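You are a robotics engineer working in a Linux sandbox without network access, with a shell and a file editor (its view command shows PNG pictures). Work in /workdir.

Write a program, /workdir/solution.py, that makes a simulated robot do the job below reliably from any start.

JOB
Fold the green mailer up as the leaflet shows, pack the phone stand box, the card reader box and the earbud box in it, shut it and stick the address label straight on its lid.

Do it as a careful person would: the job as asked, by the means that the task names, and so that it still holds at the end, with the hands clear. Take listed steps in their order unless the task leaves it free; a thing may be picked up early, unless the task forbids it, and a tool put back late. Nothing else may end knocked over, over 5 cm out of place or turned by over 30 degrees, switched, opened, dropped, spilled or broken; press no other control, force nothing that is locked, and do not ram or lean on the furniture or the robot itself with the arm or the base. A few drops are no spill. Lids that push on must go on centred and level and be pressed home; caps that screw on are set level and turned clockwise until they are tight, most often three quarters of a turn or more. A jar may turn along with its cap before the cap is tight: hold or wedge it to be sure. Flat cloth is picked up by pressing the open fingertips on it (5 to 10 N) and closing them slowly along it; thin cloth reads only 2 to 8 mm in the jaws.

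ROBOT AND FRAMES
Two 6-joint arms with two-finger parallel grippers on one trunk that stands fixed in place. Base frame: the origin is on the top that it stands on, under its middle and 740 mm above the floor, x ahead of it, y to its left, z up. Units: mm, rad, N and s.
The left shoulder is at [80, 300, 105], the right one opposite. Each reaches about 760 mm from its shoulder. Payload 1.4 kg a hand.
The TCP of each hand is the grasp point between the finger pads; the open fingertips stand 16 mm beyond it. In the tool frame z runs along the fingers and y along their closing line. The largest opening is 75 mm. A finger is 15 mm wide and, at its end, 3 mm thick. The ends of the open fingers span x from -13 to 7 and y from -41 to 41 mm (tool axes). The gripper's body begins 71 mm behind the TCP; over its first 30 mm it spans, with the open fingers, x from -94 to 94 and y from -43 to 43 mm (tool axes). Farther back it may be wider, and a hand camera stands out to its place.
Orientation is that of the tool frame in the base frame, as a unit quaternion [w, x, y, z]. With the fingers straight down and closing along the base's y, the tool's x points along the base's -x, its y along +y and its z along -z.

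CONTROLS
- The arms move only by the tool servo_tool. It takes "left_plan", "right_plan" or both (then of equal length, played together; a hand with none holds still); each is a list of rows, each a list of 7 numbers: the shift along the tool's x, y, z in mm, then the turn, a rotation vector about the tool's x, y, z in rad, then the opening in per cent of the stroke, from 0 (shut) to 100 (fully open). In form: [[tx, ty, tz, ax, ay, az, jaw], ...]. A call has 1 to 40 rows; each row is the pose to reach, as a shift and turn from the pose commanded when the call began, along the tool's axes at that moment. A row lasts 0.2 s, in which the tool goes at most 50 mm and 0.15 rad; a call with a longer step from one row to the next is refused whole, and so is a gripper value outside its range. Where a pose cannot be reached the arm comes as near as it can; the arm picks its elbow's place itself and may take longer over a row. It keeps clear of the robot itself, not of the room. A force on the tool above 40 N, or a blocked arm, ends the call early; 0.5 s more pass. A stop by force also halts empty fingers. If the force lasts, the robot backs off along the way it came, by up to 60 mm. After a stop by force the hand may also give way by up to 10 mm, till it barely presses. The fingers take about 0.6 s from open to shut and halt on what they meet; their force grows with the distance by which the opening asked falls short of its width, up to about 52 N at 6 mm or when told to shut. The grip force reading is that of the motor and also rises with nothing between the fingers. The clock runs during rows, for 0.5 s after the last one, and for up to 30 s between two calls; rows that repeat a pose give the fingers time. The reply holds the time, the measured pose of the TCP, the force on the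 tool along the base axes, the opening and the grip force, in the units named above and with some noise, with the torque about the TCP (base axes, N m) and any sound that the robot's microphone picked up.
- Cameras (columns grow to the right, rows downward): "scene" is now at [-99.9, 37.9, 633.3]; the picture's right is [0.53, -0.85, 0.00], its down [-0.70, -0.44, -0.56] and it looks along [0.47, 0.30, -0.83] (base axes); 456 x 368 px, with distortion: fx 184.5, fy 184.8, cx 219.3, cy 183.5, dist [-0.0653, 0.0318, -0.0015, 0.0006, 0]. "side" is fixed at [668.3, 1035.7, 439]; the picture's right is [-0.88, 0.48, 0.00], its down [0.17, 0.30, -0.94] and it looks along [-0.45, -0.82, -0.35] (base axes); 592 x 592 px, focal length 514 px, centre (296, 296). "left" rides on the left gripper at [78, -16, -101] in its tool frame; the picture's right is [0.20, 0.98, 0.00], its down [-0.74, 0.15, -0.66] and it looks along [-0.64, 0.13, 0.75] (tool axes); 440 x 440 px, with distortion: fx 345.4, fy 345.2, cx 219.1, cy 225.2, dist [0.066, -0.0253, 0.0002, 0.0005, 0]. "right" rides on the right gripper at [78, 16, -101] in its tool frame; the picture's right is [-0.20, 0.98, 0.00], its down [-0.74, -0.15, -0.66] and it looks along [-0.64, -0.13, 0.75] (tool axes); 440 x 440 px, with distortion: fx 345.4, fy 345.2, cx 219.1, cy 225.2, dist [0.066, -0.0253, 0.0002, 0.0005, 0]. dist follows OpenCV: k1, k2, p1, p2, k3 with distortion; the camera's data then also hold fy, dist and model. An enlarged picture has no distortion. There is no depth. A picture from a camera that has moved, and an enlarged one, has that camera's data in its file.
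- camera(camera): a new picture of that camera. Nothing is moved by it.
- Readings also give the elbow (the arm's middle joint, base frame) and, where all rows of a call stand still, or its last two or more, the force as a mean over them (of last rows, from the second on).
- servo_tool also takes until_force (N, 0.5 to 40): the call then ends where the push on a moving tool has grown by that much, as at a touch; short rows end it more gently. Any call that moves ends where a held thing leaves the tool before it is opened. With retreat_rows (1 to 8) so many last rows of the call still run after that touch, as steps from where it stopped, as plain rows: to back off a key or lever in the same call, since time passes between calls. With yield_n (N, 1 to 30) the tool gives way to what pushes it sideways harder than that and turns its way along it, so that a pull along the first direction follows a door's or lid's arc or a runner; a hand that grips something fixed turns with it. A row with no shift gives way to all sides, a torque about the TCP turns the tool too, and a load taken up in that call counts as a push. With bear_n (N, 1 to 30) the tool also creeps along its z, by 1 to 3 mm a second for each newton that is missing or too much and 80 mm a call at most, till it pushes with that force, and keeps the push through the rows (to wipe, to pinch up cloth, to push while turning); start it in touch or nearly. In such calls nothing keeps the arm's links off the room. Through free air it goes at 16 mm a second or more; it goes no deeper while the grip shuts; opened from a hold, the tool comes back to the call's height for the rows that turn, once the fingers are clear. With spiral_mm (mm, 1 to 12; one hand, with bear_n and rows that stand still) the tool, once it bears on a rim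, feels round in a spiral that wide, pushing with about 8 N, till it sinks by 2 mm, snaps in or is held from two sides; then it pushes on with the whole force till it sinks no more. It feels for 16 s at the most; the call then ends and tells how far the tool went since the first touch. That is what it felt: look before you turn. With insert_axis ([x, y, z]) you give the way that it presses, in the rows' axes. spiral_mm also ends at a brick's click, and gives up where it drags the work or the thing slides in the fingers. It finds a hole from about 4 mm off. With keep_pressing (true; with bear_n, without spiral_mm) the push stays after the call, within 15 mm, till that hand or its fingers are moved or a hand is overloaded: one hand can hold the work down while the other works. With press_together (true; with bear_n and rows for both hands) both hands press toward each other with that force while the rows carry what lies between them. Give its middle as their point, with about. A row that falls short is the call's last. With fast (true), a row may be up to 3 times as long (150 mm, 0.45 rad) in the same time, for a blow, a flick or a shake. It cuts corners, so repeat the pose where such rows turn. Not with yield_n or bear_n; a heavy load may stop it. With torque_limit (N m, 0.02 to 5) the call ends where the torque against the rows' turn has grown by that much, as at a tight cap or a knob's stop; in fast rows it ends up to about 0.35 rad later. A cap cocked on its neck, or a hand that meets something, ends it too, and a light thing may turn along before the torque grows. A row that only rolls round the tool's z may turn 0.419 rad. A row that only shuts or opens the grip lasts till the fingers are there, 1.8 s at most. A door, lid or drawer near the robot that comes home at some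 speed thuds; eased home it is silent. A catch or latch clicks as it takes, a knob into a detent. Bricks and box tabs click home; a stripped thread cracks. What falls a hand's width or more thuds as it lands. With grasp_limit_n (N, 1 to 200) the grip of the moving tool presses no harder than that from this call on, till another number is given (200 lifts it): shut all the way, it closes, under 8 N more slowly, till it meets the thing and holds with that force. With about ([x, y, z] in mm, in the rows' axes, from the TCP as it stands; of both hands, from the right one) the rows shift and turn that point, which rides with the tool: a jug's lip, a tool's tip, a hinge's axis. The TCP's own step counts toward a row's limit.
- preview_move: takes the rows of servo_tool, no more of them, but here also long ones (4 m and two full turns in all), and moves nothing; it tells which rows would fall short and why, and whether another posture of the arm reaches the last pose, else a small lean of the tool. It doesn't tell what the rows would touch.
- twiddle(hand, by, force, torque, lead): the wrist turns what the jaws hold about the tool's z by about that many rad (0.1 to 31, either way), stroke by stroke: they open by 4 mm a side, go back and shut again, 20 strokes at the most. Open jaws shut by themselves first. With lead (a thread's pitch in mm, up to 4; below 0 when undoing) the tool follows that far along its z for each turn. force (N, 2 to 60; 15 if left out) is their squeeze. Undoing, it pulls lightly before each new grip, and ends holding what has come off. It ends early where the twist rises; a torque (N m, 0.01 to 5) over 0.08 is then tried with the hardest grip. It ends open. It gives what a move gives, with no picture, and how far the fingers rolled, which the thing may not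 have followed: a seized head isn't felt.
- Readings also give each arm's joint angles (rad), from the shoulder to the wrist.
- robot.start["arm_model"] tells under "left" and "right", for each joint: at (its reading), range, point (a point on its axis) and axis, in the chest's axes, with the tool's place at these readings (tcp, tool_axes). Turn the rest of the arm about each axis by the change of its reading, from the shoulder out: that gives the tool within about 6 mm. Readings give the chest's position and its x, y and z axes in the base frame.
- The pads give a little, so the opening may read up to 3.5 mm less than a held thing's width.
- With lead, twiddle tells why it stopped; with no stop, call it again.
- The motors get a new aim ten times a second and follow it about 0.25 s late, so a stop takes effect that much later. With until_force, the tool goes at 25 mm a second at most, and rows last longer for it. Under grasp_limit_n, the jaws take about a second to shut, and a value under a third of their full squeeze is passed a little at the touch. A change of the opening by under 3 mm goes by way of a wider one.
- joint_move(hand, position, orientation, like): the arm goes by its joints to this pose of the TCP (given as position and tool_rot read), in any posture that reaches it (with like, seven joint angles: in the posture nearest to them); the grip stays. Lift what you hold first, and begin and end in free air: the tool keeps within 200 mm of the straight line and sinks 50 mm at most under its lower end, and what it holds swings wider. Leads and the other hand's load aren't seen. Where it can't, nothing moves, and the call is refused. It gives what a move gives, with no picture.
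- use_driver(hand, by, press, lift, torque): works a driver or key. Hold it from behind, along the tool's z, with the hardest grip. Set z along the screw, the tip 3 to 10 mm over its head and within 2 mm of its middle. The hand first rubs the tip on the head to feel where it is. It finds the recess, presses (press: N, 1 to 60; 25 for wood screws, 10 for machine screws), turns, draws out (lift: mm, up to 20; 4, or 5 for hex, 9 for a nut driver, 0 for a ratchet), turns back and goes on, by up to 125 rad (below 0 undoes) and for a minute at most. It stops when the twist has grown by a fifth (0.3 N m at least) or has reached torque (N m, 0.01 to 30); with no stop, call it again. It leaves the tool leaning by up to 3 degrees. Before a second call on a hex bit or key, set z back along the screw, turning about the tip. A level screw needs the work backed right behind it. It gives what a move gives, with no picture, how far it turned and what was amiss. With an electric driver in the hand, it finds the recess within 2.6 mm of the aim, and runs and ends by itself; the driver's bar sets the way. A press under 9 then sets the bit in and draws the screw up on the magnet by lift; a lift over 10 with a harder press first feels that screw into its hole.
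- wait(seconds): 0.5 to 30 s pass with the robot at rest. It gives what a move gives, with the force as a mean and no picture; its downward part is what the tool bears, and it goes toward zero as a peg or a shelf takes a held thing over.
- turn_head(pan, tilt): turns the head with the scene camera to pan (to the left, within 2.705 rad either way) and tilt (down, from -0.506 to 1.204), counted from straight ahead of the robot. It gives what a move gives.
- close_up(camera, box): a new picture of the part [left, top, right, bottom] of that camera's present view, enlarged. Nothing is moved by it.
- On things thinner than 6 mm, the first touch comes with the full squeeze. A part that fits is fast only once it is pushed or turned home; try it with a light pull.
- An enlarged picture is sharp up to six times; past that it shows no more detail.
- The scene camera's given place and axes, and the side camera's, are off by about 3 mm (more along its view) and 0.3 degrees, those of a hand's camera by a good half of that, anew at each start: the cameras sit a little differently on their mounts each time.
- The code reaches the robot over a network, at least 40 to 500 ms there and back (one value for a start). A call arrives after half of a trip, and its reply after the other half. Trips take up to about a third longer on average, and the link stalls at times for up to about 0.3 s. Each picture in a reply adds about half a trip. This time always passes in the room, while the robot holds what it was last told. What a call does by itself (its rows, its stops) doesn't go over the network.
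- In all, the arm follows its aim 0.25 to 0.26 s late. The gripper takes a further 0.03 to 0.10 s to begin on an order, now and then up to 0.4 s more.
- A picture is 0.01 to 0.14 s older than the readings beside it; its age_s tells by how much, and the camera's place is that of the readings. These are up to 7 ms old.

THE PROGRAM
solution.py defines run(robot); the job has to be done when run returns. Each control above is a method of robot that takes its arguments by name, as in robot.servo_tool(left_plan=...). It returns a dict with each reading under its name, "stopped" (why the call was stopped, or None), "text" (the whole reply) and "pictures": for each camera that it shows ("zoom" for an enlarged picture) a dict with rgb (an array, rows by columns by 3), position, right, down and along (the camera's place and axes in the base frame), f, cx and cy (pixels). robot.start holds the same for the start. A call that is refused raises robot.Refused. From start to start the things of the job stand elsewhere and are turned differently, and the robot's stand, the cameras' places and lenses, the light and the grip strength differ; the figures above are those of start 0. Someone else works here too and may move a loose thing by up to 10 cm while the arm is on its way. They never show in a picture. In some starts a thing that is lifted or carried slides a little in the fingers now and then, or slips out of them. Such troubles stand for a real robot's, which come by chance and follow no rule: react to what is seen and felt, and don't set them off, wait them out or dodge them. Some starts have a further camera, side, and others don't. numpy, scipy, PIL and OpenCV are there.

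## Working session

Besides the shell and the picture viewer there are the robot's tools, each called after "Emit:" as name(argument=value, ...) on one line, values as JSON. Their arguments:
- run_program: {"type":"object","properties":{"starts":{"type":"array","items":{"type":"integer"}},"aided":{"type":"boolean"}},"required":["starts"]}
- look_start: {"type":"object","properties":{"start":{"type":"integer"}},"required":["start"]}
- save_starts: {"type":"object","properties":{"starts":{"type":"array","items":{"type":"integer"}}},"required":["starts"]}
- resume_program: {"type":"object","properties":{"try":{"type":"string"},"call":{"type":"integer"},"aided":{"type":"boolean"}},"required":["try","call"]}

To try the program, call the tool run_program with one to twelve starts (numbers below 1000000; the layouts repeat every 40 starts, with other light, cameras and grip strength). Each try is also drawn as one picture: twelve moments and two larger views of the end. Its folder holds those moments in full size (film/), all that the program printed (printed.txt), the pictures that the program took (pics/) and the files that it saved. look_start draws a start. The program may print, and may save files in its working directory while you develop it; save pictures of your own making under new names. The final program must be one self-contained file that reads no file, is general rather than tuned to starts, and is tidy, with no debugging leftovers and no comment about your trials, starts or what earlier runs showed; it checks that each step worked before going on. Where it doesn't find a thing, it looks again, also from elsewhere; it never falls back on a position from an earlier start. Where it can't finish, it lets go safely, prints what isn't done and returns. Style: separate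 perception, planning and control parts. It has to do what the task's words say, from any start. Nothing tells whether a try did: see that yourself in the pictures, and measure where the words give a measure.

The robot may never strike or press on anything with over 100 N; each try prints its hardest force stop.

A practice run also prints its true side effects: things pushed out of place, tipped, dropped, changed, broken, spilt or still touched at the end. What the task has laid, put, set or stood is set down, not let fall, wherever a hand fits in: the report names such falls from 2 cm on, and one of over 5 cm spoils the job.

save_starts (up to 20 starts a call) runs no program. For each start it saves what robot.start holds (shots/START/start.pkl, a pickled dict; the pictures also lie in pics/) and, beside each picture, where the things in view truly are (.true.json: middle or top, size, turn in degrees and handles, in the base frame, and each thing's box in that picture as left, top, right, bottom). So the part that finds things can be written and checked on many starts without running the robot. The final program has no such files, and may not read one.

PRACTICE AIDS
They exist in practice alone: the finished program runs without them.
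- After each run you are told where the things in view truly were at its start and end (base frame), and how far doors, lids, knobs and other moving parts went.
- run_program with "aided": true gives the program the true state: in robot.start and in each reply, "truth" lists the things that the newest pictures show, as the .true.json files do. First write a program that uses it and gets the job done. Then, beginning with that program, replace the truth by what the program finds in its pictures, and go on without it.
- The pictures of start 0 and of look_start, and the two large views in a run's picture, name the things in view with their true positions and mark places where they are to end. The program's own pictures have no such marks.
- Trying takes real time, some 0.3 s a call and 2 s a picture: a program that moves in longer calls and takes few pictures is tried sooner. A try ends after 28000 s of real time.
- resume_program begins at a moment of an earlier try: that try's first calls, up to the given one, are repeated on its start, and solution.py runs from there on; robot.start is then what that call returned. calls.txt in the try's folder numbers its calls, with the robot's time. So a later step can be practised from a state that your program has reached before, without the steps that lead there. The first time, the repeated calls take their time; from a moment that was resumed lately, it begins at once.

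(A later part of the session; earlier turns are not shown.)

Emit:
run_program(starts=[95,97,98,100,101,104,105,108,109,116,85,91], aided=true)

```text
start 95: the program ran to its end; ended at 2017 s after 920 calls; force stops 1, the hardest at 40 N; side effects: none; picture: runs/088_start95/film.png
truly, at the start (base frame, mm): green mailer middle [266.0, 156.0, 2.0], turned 122.0 degrees; phone stand box middle [136.0, -205.0, 9.0], turned 164.0 degrees; green mailer inside top [263.0, 153.0, 3.0], turned 122.0 degrees; card reader box middle [224.0, -114.0, 9.0], turned -157.0 degrees; earbud box middle [295.0, -224.0, 10.0], turned -138.0 degrees; address label middle [308.0, 531.0, 75.0], turned 56.0 degrees; green mailer front wall middle [346.0, 205.0, 2.0], turned to 0.0 degrees (shut 90.0, open 0.0); green mailer right front ear middle [278.0, 313.0, 2.0], turned to -0.0 degrees (shut 90.0, open 0.0); green mailer left front ear middle [412.0, 96.0, 2.0], turned to -0.0 degrees (shut 90.0, open 0.0); green mailer right outer wall middle [195.0, 271.0, 2.0], turned to 0.0 degrees (shut 90.0, open 0.0); green mailer right wall top middle [176.0, 302.0, 2.0], turned to 0.0 degrees (shut 90.0, open 0.0); green mailer right inner wall middle [157.0, 332.0, 2.0], turned to 0.0 degrees (shut 90.0, open 0.0); green mailer left outer wall middle [338.0, 40.0, 2.0], turned to 0.0 degrees (shut 90.0, open 0.0); label feeder middle [278.0, 551.0, 38.0], turned 56.0 degrees; green mailer left inner wall middle [376.0, -20.0, 2.0], turned to 0.0 degrees (shut 90.0, open 0.0); green mailer back wall middle [186.0, 106.0, 2.0], turned to -0.0 degrees (shut 90.0, open 0.0)
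truly, at the end (base frame, mm): green mailer middle [321.0, 23.0, 2.0], turned 70.0 degrees; phone stand box middle [329.0, 23.0, 12.0], turned -109.0 degrees; green mailer inside top [318.0, 24.0, 3.0], turned 70.0 degrees; card reader box middle [334.0, 23.0, 29.0], turned 71.0 degrees; earbud box middle [331.0, 22.0, 47.0], turned 71.0 degrees; address label middle [325.0, 34.0, 66.0], turned -109.0 degrees; green mailer right wall top middle [355.0, 117.0, 67.0], turned to 90.2 degrees (shut 90.0, open 0.0); green mailer lid middle [321.0, 23.0, 64.0], turned to 91.0 degrees (shut 90.0, open 0.0); green mailer right lid wing middle [350.0, 105.0, 40.0], turned to 99.8 degrees (shut 90.0, open 0.0); green mailer right inner wall middle [354.0, 113.0, 35.0], turned to 89.2 degrees (shut 90.0, open 0.0); green mailer right outer wall middle [356.0, 120.0, 34.0], turned to 89.6 degrees (shut 90.0, open 0.0); green mailer right back ear middle [323.0, 128.0, 32.0], turned to 89.6 degrees (shut 90.0, open 0.0); green mailer right front ear middle [387.0, 105.0, 33.0], turned to 89.5 degrees (shut 90.0, open 0.0); green mailer back wall middle [264.0, 43.0, 34.0], turned to 91.2 degrees (shut 90.0, open 0.0); green mailer front wall middle [380.0, 2.0, 34.0], turned to 89.1 degrees (shut 90.0, open 0.0); green mailer tuck flap middle [377.0, 3.0, 33.0], turned to 88.6 degrees (shut 90.0, open 0.0)
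truly, parts that move: green mailer front wall turns from 90 (shut) to 0 (open) degrees: 0 at the start, 0 to 152.4 on the way, 89.1 at the end; green mailer right front ear turns from 90 (shut) to 0 (open) degrees: -0 at the start, -45 to 138 on the way, 89.5 at the end; green mailer left front ear turns from 90 (shut) to 0 (open) degrees: -0 at the start, -45 to 137.5 on the way, 89.5 at the end; green mailer right outer wall turns from 90 (shut) to 0 (open) degrees: 0 at the start, -0.4 to 90.4 on the way, 89.6 at the end; green mailer right wall top turns from 90 (shut) to 0 (open) degrees: 0 at the start, -0.4 to 91.6 on the way, 90.2 at the end; green mailer right inner wall turns from 90 (shut) to 0 (open) degrees: 0 at the start, -0.9 to 135.8 on the way, 89.2 at the end; green mailer left outer wall turns from 90 (shut) to 0 (open) degrees: 0 at the start, -0.3 to 90.5 on the way, 89.6 at the end; green mailer left inner wall turns from 90 (shut) to 0 (open) degrees: 0 at the start, 0 to 138.8 on the way, 92.3 at the end

start 97: the program ran to its end; ended at 2089 s after 949 calls; force stops 0; side effects: none; picture: runs/088_start97/film.png
truly, at the start (base frame, mm): green mailer middle [338.0, 324.0, 2.0], turned 81.0 degrees; phone stand box middle [173.0, -45.0, 9.0], turned 180.0 degrees; green mailer inside top [334.0, 325.0, 3.0], turned 81.0 degrees; card reader box middle [260.0, -180.0, 9.0], turned 54.0 degrees; earbud box middle [357.0, -9.0, 10.0], turned -100.0 degrees; address label middle [109.0, 602.0, 75.0], turned 114.0 degrees; green mailer front wall middle [430.0, 310.0, 2.0], turned to 0.0 degrees (shut 90.0, open 0.0); green mailer left front ear middle [409.0, 184.0, 2.0], turned to -0.0 degrees (shut 90.0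, open 0.0); green mailer left outer wall middle [316.0, 190.0, 2.0], turned to 0.0 degrees (shut 90.0, open 0.0); green mailer right front ear middle [450.0, 436.0, 2.0], turned to -0.0 degrees (shut 90.0, open 0.0); green mailer back wall middle [245.0, 339.0, 2.0], turned to -0.0 degrees (shut 90.0, open 0.0); green mailer left wall top middle [311.0, 155.0, 2.0], turned to 0.0 degrees (shut 90.0, open 0.0); green mailer right outer wall middle [359.0, 459.0, 2.0], turned to 0.0 degrees (shut 90.0, open 0.0); green mailer left back ear middle [226.0, 213.0, 2.0], turned to 0.0 degrees (shut 90.0, open 0.0); green mailer left inner wall middle [305.0, 120.0, 2.0], turned to 0.0 degrees (shut 90.0, open 0.0); green mailer right wall top middle [365.0, 494.0, 2.0], turned to 0.0 degrees (shut 90.0, open 0.0)
truly, at the end (base frame, mm): green mailer middle [316.0, 18.0, 2.0], turned 71.0 degrees; phone stand box middle [323.0, 18.0, 12.0], turned -109.0 degrees; card reader box middle [322.0, 16.0, 29.0], turned -109.0 degrees; earbud box middle [322.0, 13.0, 47.0], turned -17.0 degrees; address label middle [322.0, 38.0, 66.0], turned -107.0 degrees; green mailer right wall top middle [349.0, 113.0, 67.0], turned to 83.2 degrees (shut 90.0, open 0.0); green mailer lid middle [316.0, 19.0, 64.0], turned to 91.0 degrees (shut 90.0, open 0.0); green mailer right lid wing middle [344.0, 102.0, 40.0], turned to 99.9 degrees (shut 90.0, open 0.0); green mailer right inner wall middle [348.0, 110.0, 35.0], turned to 96.1 degrees (shut 90.0, open 0.0); green mailer right outer wall middle [350.0, 116.0, 34.0], turned to 89.6 degrees (shut 90.0, open 0.0); green mailer right front ear middle [381.0, 102.0, 33.0], turned to 89.5 degrees (shut 90.0, open 0.0); green mailer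 right back ear middle [317.0, 124.0, 32.0], turned to 89.6 degrees (shut 90.0, open 0.0); green mailer back wall middle [259.0, 38.0, 34.0], turned to 91.2 degrees (shut 90.0, open 0.0); green mailer front wall middle [375.0, -2.0, 34.0], turned to 89.1 degrees (shut 90.0, open 0.0); green mailer tuck flap middle [372.0, -1.0, 33.0], turned to 88.6 degrees (shut 90.0, open 0.0); green mailer left wall top middle [283.0, -76.0, 67.0], turned to 79.8 degrees (shut 90.0, open 0.0)
truly, parts that move: green mailer front wall turns from 90 (shut) to 0 (open) degrees: 0 at the start, 0 to 152.7 on the way, 89.1 at the end; green mailer left front ear turns from 90 (shut) to 0 (open) degrees: -0 at the start, -46.4 to 141.2 on the way, 89.6 at the end; green mailer left outer wall turns from 90 (shut) to 0 (open) degrees: 0 at the start, -0.1 to 90.5 on the way, 89.7 at the end; green mailer right front ear turns from 90 (shut) to 0 (open) degrees: -0 at the start, -46.4 to 139.4 on the way, 89.5 at the end; green mailer back wall turns from 90 (shut) to 0 (open) degrees: -0 at the start, -0.1 to 148.4 on the way, 91.2 at the end; green mailer left wall top turns from 90 (shut) to 0 (open) degrees: 0 at the start, -0.7 to 81.1 on the way, 79.8 at the end; green mailer right outer wall turns from 90 (shut) to 0 (open) degrees: 0 at the start, -0.4 to 90.4 on the way, 89.6 at the end; green mailer left back ear turns from 90 (shut) to 0 (open) degrees: 0 at the start, -14.3 to 136.6 on the way, 89.6 at the end

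start 98: the program ran to its end; ended at 1899 s after 932 calls; force stops 1, the hardest at 40 N; side effects: none; picture: runs/088_start98/film.png
truly, at the start (base frame, mm): green mailer middle [271.0, 169.0, 2.0], turned 103.0 degrees; phone stand box middle [226.0, -181.0, 9.0], turned -142.0 degrees; green mailer inside top [267.0, 168.0, 3.0], turned 103.0 degrees; card reader box middle [108.0, -107.0, 9.0], turned -79.0 degrees; earbud box middle [344.0, -295.0, 10.0], turned -116.0 degrees; address label middle [263.0, 490.0, 75.0], turned 51.0 degrees; green mailer right front ear middle [332.0, 314.0, 2.0], turned to -0.0 degrees (shut 90.0, open 0.0); green mailer front wall middle [362.0, 190.0, 2.0], turned to 0.0 degrees (shut 90.0, open 0.0); green mailer right outer wall middle [240.0, 301.0, 2.0], turned to 0.0 degrees (shut 90.0, open 0.0); green mailer right wall top middle [232.0, 336.0, 2.0], turned to 0.0 degrees (shut 90.0, open 0.0); green mailer right inner wall middle [224.0, 371.0, 2.0], turned to 0.0 degrees (shut 90.0, open 0.0); green mailer left front ear middle [391.0, 66.0, 2.0], turned to -0.0 degrees (shut 90.0, open 0.0); green mailer right back ear middle [152.0, 272.0, 2.0], turned to 0.0 degrees (shut 90.0, open 0.0); label feeder middle [235.0, 514.0, 38.0], turned 51.0 degrees; green mailer back wall middle [179.0, 147.0, 2.0], turned to -0.0 degrees (shut 90.0, open 0.0); green mailer left inner wall middle [319.0, -33.0, 2.0], turned to 0.0 degrees (shut 90.0, open 0.0)
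truly, at the end (base frame, mm): green mailer middle [289.0, 50.0, 2.0], turned -9.0 degrees; phone stand box middle [289.0, 43.0, 12.0], turned -9.0 degrees; green mailer inside top [290.0, 54.0, 3.0], turned -9.0 degrees; card reader box middle [69.0, 572.0, 9.0], turned 0.0 degrees; earbud box middle [198.0, -477.0, 10.0], turned -46.0 degrees; address label middle [263.0, 490.0, 75.0], turned 51.0 degrees; label feeder middle [235.0, 514.0, 38.0], turned 51.0 degrees; green mailer tuck flap middle [303.0, 134.0, 214.0], turned to 0.0 degrees (shut 90.0, open 0.0); green mailer right lid wing middle [386.0, 86.0, 129.0], turned to 95.4 degrees (shut 90.0, open 0.0); green mailer right wall top middle [388.0, 34.0, 67.0], turned to 83.7 degrees (shut 90.0, open 0.0); green mailer lid middle [301.0, 124.0, 126.0], turned to -0.6 degrees (shut 90.0, open 0.0); green mailer right front ear middle [382.0, 1.0, 33.0], turned to 89.5 degrees (shut 90.0, open 0.0); green mailer left lid wing middle [210.0, 115.0, 129.0], turned to 97.7 degrees (shut 90.0, open 0.0); green mailer right inner wall middle [384.0, 35.0, 35.0], turned to 95.7 degrees (shut 90.0, open 0.0); green mailer right outer wall middle [391.0, 33.0, 34.0], turned to 89.6 degrees (shut 90.0, open 0.0); green mailer front wall middle [279.0, -10.0, 34.0], turned to 90.1 degrees (shut 90.0, open 0.0)
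truly, parts that move: green mailer right front ear turns from 90 (shut) to 0 (open) degrees: -0 at the start, -28.2 to 144.6 on the way, 89.5 at the end; green mailer front wall turns from 90 (shut) to 0 (open) degrees: 0 at the start, 0 to 148.4 on the way, 90.1 at the end; green mailer right outer wall turns from 90 (shut) to 0 (open) degrees: 0 at the start, -0.4 to 90.4 on the way, 89.6 at the end; green mailer right wall top turns from 90 (shut) to 0 (open) degrees: 0 at the start, -1.3 to 84 on the way, 83.7 at the end; green mailer right inner wall turns from 90 (shut) to 0 (open) degrees: 0 at the start, -1 to 137.5 on the way, 95.7 at the end; green mailer left front ear turns from 90 (shut) to 0 (open) degrees: -0 at the start, -28.2 to 141.9 on the way, 89.5 at the end; green mailer right back ear turns from 90 (shut) to 0 (open) degrees: 0 at the start, -24.7 to 142.1 on the way, 89.5 at the end; green mailer back wall turns from 90 (shut) to 0 (open) degrees: -0 at the start, -0.1 to 146.4 on the way, 84.1 at the end
Trouble('pack failed')

start 100: the program ran to its end; ended at 2252 s after 981 calls; force stops 1, the hardest at 40 N; side effects: none; picture: runs/088_start100/film.png
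truly, at the start (base frame, mm): green mailer middle [345.0, 276.0, 2.0], turned 98.0 degrees; phone stand box middle [88.0, 71.0, 9.0], turned -2.0 degrees; green mailer inside top [341.0, 276.0, 3.0], turned 98.0 degrees; card reader box middle [178.0, -119.0, 9.0], turned -92.0 degrees; earbud box middle [323.0, -83.0, 10.0], turned -106.0 degrees; address label middle [105.0, 597.0, 75.0], turned 52.0 degrees; green mailer front wall middle [438.0, 289.0, 2.0], turned to 0.0 degrees (shut 90.0, open 0.0); green mailer right front ear middle [420.0, 415.0, 2.0], turned to -0.0 degrees (shut 90.0, open 0.0); green mailer right outer wall middle [327.0, 411.0, 2.0], turned to 0.0 degrees (shut 90.0, open 0.0); green mailer left front ear middle [454.0, 162.0, 2.0], turned to -0.0 degrees (shut 90.0, open 0.0); green mailer back wall middle [252.0, 263.0, 2.0], turned to -0.0 degrees (shut 90.0, open 0.0); green mailer left outer wall middle [364.0, 141.0, 2.0], turned to 0.0 degrees (shut 90.0, open 0.0); green mailer right wall top middle [322.0, 446.0, 2.0], turned to 0.0 degrees (shut 90.0, open 0.0); green mailer right back ear middle [236.0, 390.0, 2.0], turned to 0.0 degrees (shut 90.0, open 0.0); green mailer left wall top middle [368.0, 106.0, 2.0], turned to 0.0 degrees (shut 90.0, open 0.0); green mailer right inner wall middle [318.0, 481.0, 2.0], turned to 0.0 degrees (shut 90.0, open 0.0)
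truly, at the end (base frame, mm): green mailer middle [319.0, 17.0, 2.0], turned 70.0 degrees; phone stand box middle [324.0, 25.0, 12.0], turned 70.0 degrees; green mailer inside top [315.0, 19.0, 3.0], turned 70.0 degrees; card reader box middle [315.0, 35.0, 29.0], turned 63.0 degrees; earbud box middle [349.0, 9.0, 30.0], turned 155.0 degrees; address label middle [105.0, 597.0, 75.0], turned 52.0 degrees; green mailer left front ear middle [316.0, -88.0, 33.0], turned to 89.5 degrees (shut 90.0, open 0.0); green mailer front wall middle [376.0, -4.0, 34.0], turned to 90.3 degrees (shut 90.0, open 0.0); green mailer left inner wall middle [286.0, -73.0, 34.0], turned to 87.5 degrees (shut 90.0, open 0.0); green mailer left outer wall middle [283.0, -80.0, 34.0], turned to 89.6 degrees (shut 90.0, open 0.0); green mailer left wall top middle [284.0, -77.0, 66.0], turned to 91.9 degrees (shut 90.0, open 0.0); green mailer left back ear middle [250.0, -64.0, 35.0], turned to 89.5 degrees (shut 90.0, open 0.0); green mailer back wall middle [258.0, 40.0, 34.0], turned to 84.8 degrees (shut 90.0, open 0.0); green mailer left lid wing middle [243.0, -47.0, 129.0], turned to 103.1 degrees (shut 90.0, open 0.0); green mailer right front ear middle [385.0, 100.0, 33.0], turned to 89.6 degrees (shut 90.0, open 0.0); green mailer right inner wall middle [352.0, 108.0, 36.0], turned to 99.6 degrees (shut 90.0, open 0.0)
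truly, parts that move: green mailer front wall turns from 90 (shut) to 0 (open) degrees: 0 at the start, 0 to 152.7 on the way, 90.3 at the end; green mailer right front ear turns from 90 (shut) to 0 (open) degrees: -0 at the start, -46.1 to 146.5 on the way, 89.6 at the end; green mailer right outer wall turns from 90 (shut) to 0 (open) degrees: 0 at the start, -0.6 to 90.5 on the way, 89.6 at the end; green mailer left front ear turns from 90 (shut) to 0 (open) degrees: -0 at the start, -46.1 to 143.9 on the way, 89.5 at the end; green mailer back wall turns from 90 (shut) to 0 (open) degrees: -0 at the start, -0.1 to 149.4 on the way, 84.8 at the end; green mailer left outer wall turns from 90 (shut) to 0 (open) degrees: 0 at the start, -0.5 to 90.5 on the way, 89.6 at the end; green mailer right wall top turns from 90 (shut) to 0 (open) degrees: 0 at the start, -0.5 to 80.4 on the way, 79.7 at the end; green mailer right back ear turns from 90 (shut) to 0 (open) degrees: 0 at the start, -34 to 143.3 on the way, 89.5 at the end
TimeoutError('cap')

start 101: the program ran to its end; ended at 2130 s after 1069 calls; force stops 4, the hardest at 53 N; side effects: none; picture: runs/088_start101/film.png
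truly, at the start (base frame, mm): green mailer middle [240.0, 190.0, 2.0], turned 65.0 degrees; phone stand box middle [224.0, -82.0, 9.0], turned -151.0 degrees; green mailer inside top [236.0, 192.0, 3.0], turned 65.0 degrees; card reader box middle [344.0, -87.0, 9.0], turned 114.0 degrees; earbud box middle [24.0, -104.0, 10.0], turned -20.0 degrees; address label middle [137.0, 562.0, 75.0], turned 63.0 degrees; green mailer right front ear middle [379.0, 265.0, 2.0], turned to -0.0 degrees (shut 90.0, open 0.0); green mailer right wall top middle [314.0, 345.0, 2.0], turned to 0.0 degrees (shut 90.0, open 0.0); green mailer right outer wall middle [299.0, 313.0, 2.0], turned to 0.0 degrees (shut 90.0, open 0.0); green mailer right inner wall middle [329.0, 377.0, 2.0], turned to 0.0 degrees (shut 90.0, open 0.0); green mailer front wall middle [325.0, 150.0, 2.0], turned to 0.0 degrees (shut 90.0, open 0.0); green mailer right back ear middle [211.0, 345.0, 2.0], turned to 0.0 degrees (shut 90.0, open 0.0); green mailer back wall middle [155.0, 231.0, 2.0], turned to -0.0 degrees (shut 90.0, open 0.0); green mailer right lid wing middle [121.0, 375.0, 2.0], turned to 0.0 degrees (shut 90.0, open 0.0); green mailer left front ear middle [269.0, 35.0, 2.0], turned to -0.0 degrees (shut 90.0, open 0.0); green mailer left outer wall middle [182.0, 67.0, 2.0], turned to 0.0 degrees (shut 90.0, open 0.0)
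truly, at the end (base frame, mm): green mailer middle [314.0, 19.0, 2.0], turned 71.0 degrees; phone stand box middle [320.0, 21.0, 12.0], turned -109.0 degrees; green mailer inside top [310.0, 20.0, 3.0], turned 71.0 degrees; card reader box middle [315.0, 17.0, 29.0], turned -108.0 degrees; earbud box middle [317.0, 14.0, 47.0], turned 70.0 degrees; address label middle [319.0, 36.0, 66.0], turned -109.0 degrees; green mailer right wall top middle [346.0, 114.0, 67.0], turned to 81.2 degrees (shut 90.0, open 0.0); green mailer lid middle [314.0, 19.0, 64.0], turned to 91.0 degrees (shut 90.0, open 0.0); green mailer right lid wing middle [342.0, 103.0, 40.0], turned to 99.4 degrees (shut 90.0, open 0.0); green mailer right inner wall middle [345.0, 110.0, 36.0], turned to 98.1 degrees (shut 90.0, open 0.0); green mailer right outer wall middle [347.0, 117.0, 34.0], turned to 89.6 degrees (shut 90.0, open 0.0); green mailer right back ear middle [314.0, 125.0, 32.0], turned to 89.6 degrees (shut 90.0, open 0.0); green mailer right front ear middle [379.0, 103.0, 33.0], turned to 89.5 degrees (shut 90.0, open 0.0); green mailer back wall middle [256.0, 39.0, 34.0], turned to 91.2 degrees (shut 90.0, open 0.0); green mailer front wall middle [373.0, -1.0, 34.0], turned to 89.1 degrees (shut 90.0, open 0.0); green mailer tuck flap middle [370.0, 0.0, 33.0], turned to 88.6 degrees (shut 90.0, open 0.0)
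truly, parts that move: green mailer right front ear turns from 90 (shut) to 0 (open) degrees: -0 at the start, -28.9 to 138.7 on the way, 89.5 at the end; green mailer right wall top turns from 90 (shut) to 0 (open) degrees: 0 at the start, -1 to 81.9 on the way, 81.2 at the end; green mailer right outer wall turns from 90 (shut) to 0 (open) degrees: 0 at the start, -0.3 to 90.4 on the way, 89.6 at the end; green mailer right inner wall turns from 90 (shut) to 0 (open) degrees: 0 at the start, -0.8 to 136.4 on the way, 98.1 at the end; green mailer front wall turns from 90 (shut) to 0 (open) degrees: 0 at the start, 0 to 148.5 on the way, 89.1 at the end; green mailer right back ear turns from 90 (shut) to 0 (open) degrees: 0 at the start, -24.1 to 138.7 on the way, 89.6 at the end; green mailer back wall turns from 90 (shut) to 0 (open) degrees: -0 at the start, -0.5 to 146.2 on the way, 91.2 at the end; green mailer right lid wing turns from 90 (shut) to 0 (open) degrees: 0 at the start, 0 to 166.2 on the way, 99.4 at the end

start 104: the program ran to its end; ended at 2251 s after 1125 calls; force stops 0; side effects: none; picture: runs/088_start104/film.png
truly, at the start (base frame, mm): green mailer middle [240.0, 168.0, 2.0], turned 104.0 degrees; phone stand box middle [167.0, -195.0, 9.0], turned 4.0 degrees; green mailer inside top [236.0, 167.0, 3.0], turned 104.0 degrees; card reader box middle [37.0, -104.0, 9.0], turned -95.0 degrees; earbud box middle [349.0, -216.0, 10.0], turned -43.0 degrees; address label middle [193.0, 537.0, 75.0], turned 92.0 degrees; green mailer right front ear middle [299.0, 315.0, 2.0], turned to -0.0 degrees (shut 90.0, open 0.0); green mailer front wall middle [331.0, 191.0, 2.0], turned to 0.0 degrees (shut 90.0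, open 0.0); green mailer right outer wall middle [207.0, 300.0, 2.0], turned to 0.0 degrees (shut 90.0, open 0.0); green mailer right wall top middle [198.0, 335.0, 2.0], turned to 0.0 degrees (shut 90.0, open 0.0); green mailer right inner wall middle [190.0, 369.0, 2.0], turned to 0.0 degrees (shut 90.0, open 0.0); green mailer left front ear middle [361.0, 67.0, 2.0], turned to -0.0 degrees (shut 90.0, open 0.0); green mailer right back ear middle [119.0, 269.0, 2.0], turned to 0.0 degrees (shut 90.0, open 0.0); green mailer left inner wall middle [291.0, -33.0, 2.0], turned to 0.0 degrees (shut 90.0, open 0.0); green mailer left outer wall middle [274.0, 36.0, 2.0], turned to 0.0 degrees (shut 90.0, open 0.0); green mailer back wall middle [149.0, 145.0, 2.0], turned to -0.0 degrees (shut 90.0, open 0.0)
truly, at the end (base frame, mm): green mailer middle [302.0, 30.0, 2.0], turned 73.0 degrees; phone stand box middle [309.0, 24.0, 12.0], turned 73.0 degrees; green mailer inside top [298.0, 31.0, 3.0], turned 73.0 degrees; card reader box middle [307.0, 24.0, 29.0], turned -107.0 degrees; earbud box middle [307.0, 27.0, 47.0], turned 72.0 degrees; address label middle [193.0, 537.0, 75.0], turned 92.0 degrees; green mailer back wall middle [244.0, 47.0, 34.0], turned to 91.2 degrees (shut 90.0, open 0.0); green mailer tuck flap middle [365.0, 11.0, 125.0], turned to 55.5 degrees (shut 90.0, open 0.0); green mailer lid middle [292.0, 33.0, 101.0], turned to 53.7 degrees (shut 90.0, open 0.0); green mailer right back ear middle [299.0, 135.0, 32.0], turned to 89.6 degrees (shut 90.0, open 0.0); green mailer left back ear middle [242.0, -57.0, 32.0], turned to 89.6 degrees (shut 90.0, open 0.0); green mailer right inner wall middle [330.0, 122.0, 36.0], turned to 100.0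 degrees (shut 90.0, open 0.0); green mailer right outer wall middle [332.0, 129.0, 34.0], turned to 89.7 degrees (shut 90.0, open 0.0); green mailer right lid wing middle [331.0, 114.0, 82.0], turned to 96.2 degrees (shut 90.0, open 0.0); green mailer left inner wall middle [275.0, -63.0, 36.0], turned to 99.4 degrees (shut 90.0, open 0.0); green mailer right wall top middle [331.0, 126.0, 67.0], turned to 79.3 degrees (shut 90.0, open 0.0)
truly, parts that move: green mailer right front ear turns from 90 (shut) to 0 (open) degrees: -0 at the start, -48.4 to 141.6 on the way, 89.6 at the end; green mailer front wall turns from 90 (shut) to 0 (open) degrees: 0 at the start, 0 to 153.3 on the way, 89.8 at the end; green mailer right outer wall turns from 90 (shut) to 0 (open) degrees: 0 at the start, -0.1 to 90.4 on the way, 89.7 at the end; green mailer right wall top turns from 90 (shut) to 0 (open) degrees: 0 at the start, -0.6 to 80.5 on the way, 79.3 at the end; green mailer right inner wall turns from 90 (shut) to 0 (open) degrees: 0 at the start, -0.1 to 135.5 on the way, 100 at the end; green mailer left front ear turns from 90 (shut) to 0 (open) degrees: -0 at the start, -48.4 to 142.1 on the way, 89.6 at the end; green mailer right back ear turns from 90 (shut) to 0 (open) degrees: 0 at the start, -21.7 to 138.2 on the way, 89.6 at the end; green mailer left inner wall turns from 90 (shut) to 0 (open) degrees: 0 at the start, 0 to 139.3 on the way, 99.4 at the end
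TimeoutError('cap')

start 105: the program ran to its end; ended at 2161 s after 949 calls; force stops 0; side effects: none; picture: runs/088_start105/film.png
truly, at the start (base frame, mm): green mailer middle [312.0, 292.0, 2.0], turned 55.0 degrees; phone stand box middle [265.0, -29.0, 9.0], turned -42.0 degrees; green mailer inside top [309.0, 295.0, 3.0], turned 55.0 degrees; card reader box middle [85.0, 73.0, 9.0], turned 162.0 degrees; earbud box middle [311.0, -148.0, 10.0], turned -135.0 degrees; address label middle [118.0, 618.0, 75.0], turned 120.0 degrees; green mailer front wall middle [389.0, 239.0, 2.0], turned to 0.0 degrees (shut 90.0, open 0.0); green mailer right front ear middle [461.0, 344.0, 2.0], turned to -0.0 degrees (shut 90.0, open 0.0); green mailer right outer wall middle [390.0, 404.0, 2.0], turned to 0.0 degrees (shut 90.0, open 0.0); green mailer right wall top middle [411.0, 433.0, 2.0], turned to 0.0 degrees (shut 90.0, open 0.0); green mailer right inner wall middle [431.0, 462.0, 2.0], turned to 0.0 degrees (shut 90.0, open 0.0); green mailer back wall middle [235.0, 346.0, 2.0], turned to -0.0 degrees (shut 90.0, open 0.0); green mailer right back ear middle [309.0, 450.0, 2.0], turned to 0.0 degrees (shut 90.0, open 0.0); green mailer left front ear middle [316.0, 135.0, 2.0], turned to -0.0 degrees (shut 90.0, open 0.0); green mailer left outer wall middle [235.0, 181.0, 2.0], turned to 0.0 degrees (shut 90.0, open 0.0); green mailer left wall top middle [214.0, 151.0, 2.0], turned to 0.0 degrees (shut 90.0, open 0.0)
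truly, at the end (base frame, mm): green mailer middle [329.0, -75.0, 2.0], turned -41.0 degrees; phone stand box middle [320.0, -83.0, 12.0], turned -41.0 degrees; green mailer inside top [331.0, -72.0, 3.0], turned -41.0 degrees; card reader box middle [323.0, -82.0, 29.0], turned -40.0 degrees; earbud box middle [320.0, -81.0, 47.0], turned -128.0 degrees; address label middle [341.0, -88.0, 66.0], turned -41.0 degrees; green mailer left wall top middle [253.0, -9.0, 67.0], turned to 89.7 degrees (shut 90.0, open 0.0); green mailer lid middle [329.0, -75.0, 64.0], turned to 91.0 degrees (shut 90.0, open 0.0); green mailer back wall middle [369.0, -29.0, 34.0], turned to 91.2 degrees (shut 90.0, open 0.0); green mailer left back ear middle [275.0, 16.0, 32.0], turned to 89.6 degrees (shut 90.0, open 0.0); green mailer left lid wing middle [262.0, -16.0, 40.0], turned to 96.8 degrees (shut 90.0, open 0.0); green mailer right wall top middle [404.0, -140.0, 67.0], turned to 84.3 degrees (shut 90.0, open 0.0); green mailer left inner wall middle [256.0, -11.0, 35.0], turned to 89.7 degrees (shut 90.0, open 0.0); green mailer left outer wall middle [251.0, -7.0, 34.0], turned to 89.6 degrees (shut 90.0, open 0.0)
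truly, parts that move: green mailer front wall turns from 90 (shut) to 0 (open) degrees: 0 at the start, 0 to 152.9 on the way, 89 at the end; green mailer right front ear turns from 90 (shut) to 0 (open) degrees: -0 at the start, -47.1 to 142.6 on the way, 89.5 at the end; green mailer right outer wall turns from 90 (shut) to 0 (open) degrees: 0 at the start, -0.2 to 90.4 on the way, 89.6 at the end; green mailer right wall top turns from 90 (shut) to 0 (open) degrees: 0 at the start, -0.9 to 85.6 on the way, 84.3 at the end; green mailer right inner wall turns from 90 (shut) to 0 (open) degrees: 0 at the start, -0.4 to 138.1 on the way, 95 at the end; green mailer back wall turns from 90 (shut) to 0 (open) degrees: -0 at the start, -0 to 140.3 on the way, 91.2 at the end; green mailer right back ear turns from 90 (shut) to 0 (open) degrees: 0 at the start, -1.3 to 142.1 on the way, 89.6 at the end; green mailer left front ear turns from 90 (shut) to 0 (open) degrees: -0 at the start, -47.1 to 141.1 on the way, 89.5 at the end

start 108: the program ran to its end; ended at 2246 s after 1425 calls; force stops 0; side effects: none; picture: runs/088_start108/film.png
truly, at the start (base frame, mm): green mailer middle [315.0, 200.0, 2.0], turned 65.0 degrees; phone stand box middle [294.0, -110.0, 9.0], turned -137.0 degrees; green mailer inside top [311.0, 202.0, 3.0], turned 65.0 degrees; card reader box middle [166.0, -85.0, 9.0], turned 65.0 degrees; earbud box middle [104.0, 8.0, 10.0], turned -59.0 degrees; address label middle [205.0, 549.0, 75.0], turned 90.0 degrees; green mailer right outer wall middle [372.0, 323.0, 2.0], turned to 0.0 degrees (shut 90.0, open 0.0); green mailer right front ear middle [453.0, 277.0, 2.0], turned to -0.0 degrees (shut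 90.0, open 0.0); green mailer right wall top middle [387.0, 356.0, 2.0], turned to 0.0 degrees (shut 90.0, open 0.0); green mailer right inner wall middle [402.0, 388.0, 2.0], turned to 0.0 degrees (shut 90.0, open 0.0); green mailer right back ear middle [284.0, 354.0, 2.0], turned to 0.0 degrees (shut 90.0, open 0.0); green mailer front wall middle [400.0, 160.0, 2.0], turned to 0.0 degrees (shut 90.0, open 0.0); green mailer back wall middle [229.0, 239.0, 2.0], turned to -0.0 degrees (shut 90.0, open 0.0); green mailer right lid wing middle [194.0, 384.0, 2.0], turned to 0.0 degrees (shut 90.0, open 0.0); green mailer lid middle [146.0, 278.0, 2.0], turned to -0.0 degrees (shut 90.0, open 0.0); green mailer left front ear middle [346.0, 45.0, 2.0], turned to -0.0 degrees (shut 90.0, open 0.0)
truly, at the end (base frame, mm): green mailer middle [301.0, 4.0, 2.0], turned 90.0 degrees; phone stand box middle [356.0, -372.0, 9.0], turned -179.0 degrees; green mailer inside top [297.0, 4.0, 3.0], turned 90.0 degrees; card reader box middle [343.0, 524.0, 9.0], turned 135.0 degrees; earbud box middle [71.0, 695.0, 10.0], turned -90.0 degrees; address label middle [205.0, 549.0, 75.0], turned 90.0 degrees; green mailer right wall top middle [300.0, 104.0, 66.0], turned to 93.3 degrees (shut 90.0, open 0.0); green mailer right lid wing middle [250.0, 95.0, 129.0], turned to 90.0 degrees (shut 90.0, open 0.0); green mailer right front ear middle [335.0, 104.0, 33.0], turned to 89.5 degrees (shut 90.0, open 0.0); green mailer right outer wall middle [300.0, 107.0, 34.0], turned to 89.6 degrees (shut 90.0, open 0.0); green mailer right inner wall middle [300.0, 100.0, 34.0], turned to 86.0 degrees (shut 90.0, open 0.0); green mailer right back ear middle [264.0, 104.0, 35.0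], turned to 89.5 degrees (shut 90.0, open 0.0); green mailer front wall middle [363.0, 4.0, 34.0], turned to 89.5 degrees (shut 90.0, open 0.0); green mailer lid middle [227.0, 3.0, 126.0], turned to -1.4 degrees (shut 90.0, open 0.0); green mailer back wall middle [237.0, 3.0, 34.0], turned to 85.0 degrees (shut 90.0, open 0.0); green mailer tuck flap middle [217.0, 3.0, 214.0], turned to -0.4 degrees (shut 90.0, open 0.0)
truly, parts that move: green mailer right outer wall turns from 90 (shut) to 0 (open) degrees: 0 at the start, -0.1 to 90.4 on the way, 89.6 at the end; green mailer right front ear turns from 90 (shut) to 0 (open) degrees: -0 at the start, -46.2 to 140.4 on the way, 89.5 at the end; green mailer right wall top turns from 90 (shut) to 0 (open) degrees: 0 at the start, -0.6 to 94.9 on the way, 93.3 at the end; green mailer right inner wall turns from 90 (shut) to 0 (open) degrees: 0 at the start, -0.2 to 137.4 on the way, 86 at the end; green mailer right back ear turns from 90 (shut) to 0 (open) degrees: 0 at the start, -25.7 to 137.3 on the way, 89.5 at the end; green mailer front wall turns from 90 (shut) to 0 (open) degrees: 0 at the start, 0 to 152.7 on the way, 89.5 at the end; green mailer back wall turns from 90 (shut) to 0 (open) degrees: -0 at the start, -0.1 to 147 on the way, 85 at the end; green mailer right lid wing turns from 90 (shut) to 0 (open) degrees: 0 at the start, 0 to 167.8 on the way, 90 at the end
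Trouble('pack failed')

start 109: the program ran to its end; ended at 623 s after 288 calls; force stops 0; side effects: none; picture: runs/088_start109/film.png
truly, at the start (base frame, mm): green mailer middle [404.0, 251.0, 2.0], turned 94.0 degrees; phone stand box middle [209.0, -96.0, 9.0], turned 16.0 degrees; green mailer inside top [400.0, 251.0, 3.0], turned 94.0 degrees; card reader box middle [177.0, -4.0, 9.0], turned 34.0 degrees; earbud box middle [428.0, -186.0, 10.0], turned 81.0 degrees; address label middle [308.0, 577.0, 75.0], turned 98.0 degrees; green mailer right outer wall middle [393.0, 387.0, 2.0], turned to 0.0 degrees (shut 90.0, open 0.0); green mailer back wall middle [310.0, 244.0, 2.0], turned to -0.0 degrees (shut 90.0, open 0.0); green mailer front wall middle [497.0, 259.0, 2.0], turned to 0.0 degrees (shut 90.0, open 0.0); green mailer right back ear middle [302.0, 371.0, 2.0], turned to 0.0 degrees (shut 90.0, open 0.0); green mailer right front ear middle [487.0, 386.0, 2.0], turned to -0.0 degrees (shut 90.0, open 0.0); green mailer right wall top middle [391.0, 423.0, 2.0], turned to 0.0 degrees (shut 90.0, open 0.0); green mailer right inner wall middle [388.0, 458.0, 2.0], turned to 0.0 degrees (shut 90.0, open 0.0); green mailer left outer wall middle [415.0, 116.0, 2.0], turned to 0.0 degrees (shut 90.0, open 0.0); green mailer lid middle [218.0, 237.0, 2.0], turned to -0.0 degrees (shut 90.0, open 0.0); green mailer left back ear middle [321.0, 117.0, 2.0], turned to 0.0 degrees (shut 90.0, open 0.0)
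truly, at the end (base frame, mm): green mailer middle [364.0, -29.0, 2.0], turned 67.0 degrees; phone stand box middle [425.0, -310.0, 9.0], turned 0.0 degrees; green mailer inside top [361.0, -27.0, 3.0], turned 67.0 degrees; card reader box middle [99.0, 572.0, 9.0], turned 90.0 degrees; earbud box middle [304.0, -376.0, 10.0], turned 90.0 degrees; address label middle [308.0, 577.0, 75.0], turned 98.0 degrees; green mailer lid middle [219.0, 34.0, 81.0], turned to 0.2 degrees (shut 90.0, open 0.0); green mailer tuck flap middle [157.0, 60.0, 138.0], turned to 0.5 degrees (shut 90.0, open 0.0); green mailer back wall middle [285.0, 6.0, 22.0], turned to 39.5 degrees (shut 90.0, open 0.0); green mailer right lid wing middle [265.0, 141.0, 82.0], turned to 0.3 degrees (shut 90.0, open 0.0); green mailer left lid wing middle [173.0, -73.0, 82.0], turned to 0.7 degrees (shut 90.0, open 0.0); green mailer right back ear middle [336.0, 122.0, 21.0], turned to -0.1 degrees (shut 90.0, open 0.0); green mailer left back ear middle [236.0, -112.0, 22.0], turned to 0.4 degrees (shut 90.0, open 0.0); green mailer right outer wall middle [418.0, 96.0, 2.0], turned to 0.5 degrees (shut 90.0, open 0.0); green mailer left outer wall middle [311.0, -154.0, 2.0], turned to 0.4 degrees (shut 90.0, open 0.0); green mailer front wall middle [421.0, -53.0, 34.0], turned to 89.8 degrees (shut 90.0, open 0.0)
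truly, parts that move: green mailer right outer wall turns from 90 (shut) to 0 (open) degrees: 0 at the start, -0.1 to 0.8 on the way, 0.5 at the end; green mailer back wall turns from 90 (shut) to 0 (open) degrees: -0 at the start, -0.2 to 85.8 on the way, 39.5 at the end; green mailer front wall turns from 90 (shut) to 0 (open) degrees: 0 at the start, 0 to 153.3 on the way, 89.8 at the end; green mailer right back ear turns from 90 (shut) to 0 (open) degrees: 0 at the start, -2.3 to 0.3 on the way, -0.1 at the end; green mailer right front ear turns from 90 (shut) to 0 (open) degrees: -0 at the start, -48.6 to 0.1 on the way, -26.1 at the end; green mailer right wall top turns from 90 (shut) to 0 (open) degrees: 0 at the start, -0.4 to 3.3 on the way, -0.4 at the end; green mailer right inner wall turns from 90 (shut) to 0 (open) degrees: 0 at the start, -0.8 to 53.5 on the way, 24.2 at the end; green mailer left outer wall turns from 90 (shut) to 0 (open) degrees: 0 at the start, -1.4 to 0.9 on the way, 0.4 at the end
Trouble('stand_back failed')

start 116: the program ran to its end; ended at 2062 s after 1005 calls; force stops 0; side effects: none; picture: runs/088_start116/film.png
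truly, at the start (base frame, mm): green mailer middle [226.0, -217.0, 2.0], turned 59.0 degrees; phone stand box middle [157.0, -642.0, 9.0], turned -11.0 degrees; green mailer inside top [223.0, -215.0, 3.0], turned 59.0 degrees; card reader box middle [137.0, -504.0, 9.0], turned -81.0 degrees; earbud box middle [262.0, -607.0, 10.0], turned -102.0 degrees; address label middle [192.0, 110.0, 75.0], turned 106.0 degrees; green mailer front wall middle [307.0, -265.0, 2.0], turned to 0.0 degrees (shut 90.0, open 0.0); green mailer right front ear middle [371.0, -155.0, 2.0], turned to -0.0 degrees (shut 90.0, open 0.0); green mailer left front ear middle [240.0, -374.0, 2.0], turned to -0.0 degrees (shut 90.0, open 0.0); green mailer right outer wall middle [296.0, -100.0, 2.0], turned to 0.0 degrees (shut 90.0, open 0.0); green mailer right wall top middle [314.0, -69.0, 2.0], turned to 0.0 degrees (shut 90.0, open 0.0); green mailer left outer wall middle [156.0, -334.0, 2.0], turned to 0.0 degrees (shut 90.0, open 0.0); green mailer right inner wall middle [332.0, -39.0, 2.0], turned to 0.0 degrees (shut 90.0, open 0.0); green mailer left wall top middle [138.0, -365.0, 2.0], turned to 0.0 degrees (shut 90.0, open 0.0); green mailer back wall middle [145.0, -169.0, 2.0], turned to -0.0 degrees (shut 90.0, open 0.0); green mailer left inner wall middle [120.0, -395.0, 2.0], turned to 0.0 degrees (shut 90.0, open 0.0)
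truly, at the end (base frame, mm): green mailer middle [348.0, -79.0, 2.0], turned 118.0 degrees; phone stand box middle [354.0, -75.0, 12.0], turned -61.0 degrees; green mailer inside top [344.0, -81.0, 3.0], turned 118.0 degrees; card reader box middle [356.0, -76.0, 29.0], turned -62.0 degrees; earbud box middle [359.0, -75.0, 47.0], turned -153.0 degrees; address label middle [340.0, -72.0, 66.0], turned 124.0 degrees; green mailer right front ear middle [331.0, 25.0, 33.0], turned to 89.5 degrees (shut 90.0, open 0.0); green mailer right wall top middle [300.0, 9.0, 67.0], turned to 82.4 degrees (shut 90.0, open 0.0); green mailer right outer wall middle [299.0, 12.0, 34.0], turned to 89.6 degrees (shut 90.0, open 0.0); green mailer right inner wall middle [302.0, 5.0, 35.0], turned to 96.9 degrees (shut 90.0, open 0.0); green mailer right lid wing middle [306.0, -3.0, 40.0], turned to 101.2 degrees (shut 90.0, open 0.0); green mailer front wall middle [402.0, -50.0, 34.0], turned to 89.1 degrees (shut 90.0, open 0.0); green mailer tuck flap middle [400.0, -51.0, 33.0], turned to 88.6 degrees (shut 90.0, open 0.0); green mailer lid middle [348.0, -80.0, 64.0], turned to 91.0 degrees (shut 90.0, open 0.0); green mailer left wall top middle [395.0, -168.0, 67.0], turned to 83.9 degrees (shut 90.0, open 0.0); label feeder middle [166.0, 105.0, 38.0], turned 109.0 degrees
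truly, parts that move: green mailer front wall turns from 90 (shut) to 0 (open) degrees: 0 at the start, 0 to 147.6 on the way, 89.1 at the end; green mailer right front ear turns from 90 (shut) to 0 (open) degrees: -0 at the start, -27.4 to 140.3 on the way, 89.5 at the end; green mailer left front ear turns from 90 (shut) to 0 (open) degrees: -0 at the start, -27.4 to 143.9 on the way, 89.5 at the end; green mailer right outer wall turns from 90 (shut) to 0 (open) degrees: 0 at the start, -0.6 to 90.4 on the way, 89.6 at the end; green mailer right wall top turns from 90 (shut) to 0 (open) degrees: 0 at the start, -1 to 83.2 on the way, 82.4 at the end; green mailer left outer wall turns from 90 (shut) to 0 (open) degrees: 0 at the start, -23.2 to 90.4 on the way, 89.6 at the end; green mailer right inner wall turns from 90 (shut) to 0 (open) degrees: 0 at the start, -0.1 to 134.9 on the way, 96.9 at the end; green mailer left wall top turns from 90 (shut) to 0 (open) degrees: 0 at the start, -0.8 to 85.4 on the way, 83.9 at the end

start 85: the program ran to its end; ended at 924 s after 408 calls; force stops 0; side effects: none; picture: runs/088_start85/film.png
truly, at the start (base frame, mm): green mailer middle [282.0, 471.0, 2.0], turned -156.0 degrees; phone stand box middle [558.0, 586.0, 9.0], turned -174.0 degrees; green mailer inside top [283.0, 467.0, 3.0], turned -156.0 degrees; card reader box middle [555.0, 390.0, 9.0], turned 166.0 degrees; earbud box middle [426.0, 660.0, 10.0], turned -167.0 degrees; address label middle [180.0, -21.0, 75.0], turned -126.0 degrees; green mailer right front ear middle [127.0, 502.0, 2.0], turned to -0.0 degrees (shut 90.0, open 0.0); green mailer front wall middle [243.0, 556.0, 2.0], turned to 0.0 degrees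 (shut 90.0, open 0.0); green mailer right outer wall middle [158.0, 414.0, 2.0], turned to 0.0 degrees (shut 90.0, open 0.0); green mailer right wall top middle [125.0, 400.0, 2.0], turned to 0.0 degrees (shut 90.0, open 0.0); green mailer right inner wall middle [93.0, 385.0, 2.0], turned to 0.0 degrees (shut 90.0, open 0.0); green mailer right back ear middle [204.0, 334.0, 2.0], turned to 0.0 degrees (shut 90.0, open 0.0); green mailer left front ear middle [359.0, 608.0, 2.0], turned to -0.0 degrees (shut 90.0, open 0.0); label feeder middle [210.0, -43.0, 38.0], turned -126.0 degrees; green mailer back wall middle [321.0, 385.0, 2.0], turned to -0.0 degrees (shut 90.0, open 0.0); green mailer left outer wall middle [406.0, 527.0, 2.0], turned to 0.0 degrees (shut 90.0, open 0.0)
truly, at the end (base frame, mm): green mailer middle [399.0, 315.0, 5.0], turned 59.0 degrees; phone stand box middle [418.0, -123.0, 9.0], turned 180.0 degrees; green mailer inside top [395.0, 317.0, 6.0], turned 59.0 degrees; card reader box middle [326.0, -196.0, 9.0], turned 180.0 degrees; earbud box middle [426.0, 660.0, 10.0], turned -167.0 degrees; address label middle [180.0, -21.0, 75.0], turned -126.0 degrees; green mailer left inner wall middle [293.0, 140.0, 19.0], turned to 23.4 degrees (shut 90.0, open 0.0); green mailer left wall top middle [311.0, 167.0, 5.0], turned to 1.0 degrees (shut 90.0, open 0.0); green mailer left outer wall middle [329.0, 198.0, 5.0], turned to 0.4 degrees (shut 90.0, open 0.0); green mailer left front ear middle [387.0, 173.0, 39.0], turned to -0.6 degrees (shut 90.0, open 0.0); green mailer lid middle [239.0, 410.0, 2.0], turned to -0.1 degrees (shut 90.0, open 0.0); green mailer left back ear middle [254.0, 253.0, 2.0], turned to 1.4 degrees (shut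 90.0, open 0.0); green mailer back wall middle [318.0, 363.0, 2.0], turned to 3.2 degrees (shut 90.0, open 0.0); green mailer left lid wing middle [179.0, 311.0, 2.0], turned to 1.3 degrees (shut 90.0, open 0.0); green mailer tuck flap middle [163.0, 456.0, 2.0], turned to 1.3 degrees (shut 90.0, open 0.0); green mailer right lid wing middle [298.0, 511.0, 2.0], turned to 0.1 degrees (shut 90.0, open 0.0)
truly, parts that move: green mailer right front ear turns from 90 (shut) to 0 (open) degrees: -0 at the start, -14.7 to 0.1 on the way, -1.1 at the end; green mailer front wall turns from 90 (shut) to 0 (open) degrees: 0 at the start, 0 to 143.3 on the way, 85.6 at the end; green mailer right outer wall turns from 90 (shut) to 0 (open) degrees: 0 at the start, -2.1 to 0.4 on the way, 0.1 at the end; green mailer right wall top turns from 90 (shut) to 0 (open) degrees: 0 at the start, -0.6 to 6.2 on the way, -0.2 at the end; green mailer right inner wall turns from 90 (shut) to 0 (open) degrees: 0 at the start, -0.9 to 47 on the way, 21.3 at the end; green mailer right back ear turns from 90 (shut) to 0 (open) degrees: 0 at the start, 0 to 0.2 on the way, 0.1 at the end; green mailer left front ear turns from 90 (shut) to 0 (open) degrees: -0 at the start, -10.3 to 0.3 on the way, -0.6 at the end; green mailer back wall turns from 90 (shut) to 0 (open) degrees: -0 at the start, -0.1 to 14.6 on the way, 3.2 at the end
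Trouble('stand_back failed')

start 91: the program ran to its end; ended at 2255 s after 1033 calls; force stops 0; side effects: none; picture: runs/088_start91/film.png
truly, at the start (base frame, mm): green mailer middle [234.0, 389.0, 2.0], turned -129.0 degrees; phone stand box middle [599.0, 532.0, 9.0], turned 148.0 degrees; green mailer inside top [237.0, 387.0, 3.0], turned -129.0 degrees; card reader box middle [515.0, 500.0, 9.0], turned 119.0 degrees; earbud box middle [552.0, 684.0, 10.0], turned -57.0 degrees; address label middle [151.0, 89.0, 75.0], turned -165.0 degrees; green mailer front wall middle [161.0, 448.0, 2.0], turned to 0.0 degrees (shut 90.0, open 0.0); green mailer left front ear middle [242.0, 547.0, 2.0], turned to -0.0 degrees (shut 90.0, open 0.0); green mailer left outer wall middle [319.0, 495.0, 2.0], turned to 0.0 degrees (shut 90.0, open 0.0); green mailer left wall top middle [342.0, 523.0, 2.0], turned to 0.0 degrees (shut 90.0, open 0.0); green mailer right front ear middle [82.0, 348.0, 2.0], turned to -0.0 degrees (shut 90.0, open 0.0); green mailer left inner wall middle [364.0, 551.0, 2.0], turned to 0.0 degrees (shut 90.0, open 0.0); green mailer right outer wall middle [149.0, 283.0, 2.0], turned to 0.0 degrees (shut 90.0, open 0.0); green mailer back wall middle [307.0, 330.0, 2.0], turned to -0.0 degrees (shut 90.0, open 0.0); green mailer left back ear middle [386.0, 430.0, 2.0], turned to 0.0 degrees (shut 90.0, open 0.0); green mailer right wall top middle [126.0, 255.0, 2.0], turned to 0.0 degrees (shut 90.0, open 0.0)
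truly, at the end (base frame, mm): green mailer middle [391.0, 200.0, 2.0], turned 127.0 degrees; phone stand box middle [395.0, 206.0, 12.0], turned 127.0 degrees; card reader box middle [395.0, 205.0, 29.0], turned -53.0 degrees; earbud box middle [393.0, 204.0, 47.0], turned 36.0 degrees; address label middle [151.0, 89.0, 75.0], turned -165.0 degrees; label feeder middle [161.0, 53.0, 38.0], turned -165.0 degrees; green mailer right back ear middle [304.0, 260.0, 32.0], turned to 89.6 degrees (shut 90.0, open 0.0); green mailer back wall middle [342.0, 164.0, 34.0], turned to 91.2 degrees (shut 90.0, open 0.0); green mailer right wall top middle [331.0, 280.0, 67.0], turned to 82.5 degrees (shut 90.0, open 0.0); green mailer right inner wall middle [333.0, 277.0, 35.0], turned to 96.8 degrees (shut 90.0, open 0.0); green mailer right outer wall middle [329.0, 283.0, 34.0], turned to 89.6 degrees (shut 90.0, open 0.0); green mailer lid middle [391.0, 200.0, 64.0], turned to 91.0 degrees (shut 90.0, open 0.0); green mailer right front ear middle [358.0, 301.0, 33.0], turned to 89.5 degrees (shut 90.0, open 0.0); green mailer left back ear middle [425.0, 100.0, 32.0], turned to 89.6 degrees (shut 90.0, open 0.0); green mailer left lid wing middle [444.0, 130.0, 40.0], turned to 98.7 degrees (shut 90.0, open 0.0); green mailer left wall top middle [451.0, 120.0, 67.0], turned to 78.4 degrees (shut 90.0, open 0.0)
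truly, parts that move: green mailer front wall turns from 90 (shut) to 0 (open) degrees: 0 at the start, 0 to 152 on the way, 89.1 at the end; green mailer left front ear turns from 90 (shut) to 0 (open) degrees: -0 at the start, -43.4 to 139.4 on the way, 89.6 at the end; green mailer left outer wall turns from 90 (shut) to 0 (open) degrees: 0 at the start, -0.1 to 90.5 on the way, 89.7 at the end; green mailer left wall top turns from 90 (shut) to 0 (open) degrees: 0 at the start, -0.4 to 80.2 on the way, 78.4 at the end; green mailer right front ear turns from 90 (shut) to 0 (open) degrees: -0 at the start, -43.4 to 136.3 on the way, 89.5 at the end; green mailer left inner wall turns from 90 (shut) to 0 (open) degrees: 0 at the start, -0.1 to 138.1 on the way, 100.9 at the end; green mailer right outer wall turns from 90 (shut) to 0 (open) degrees: 0 at the start, -0.1 to 90.4 on the way, 89.6 at the end; green mailer back wall turns from 90 (shut) to 0 (open) degrees: -0 at the start, -0.1 to 146.6 on the way, 91.2 at the end
TimeoutError('cap')
```

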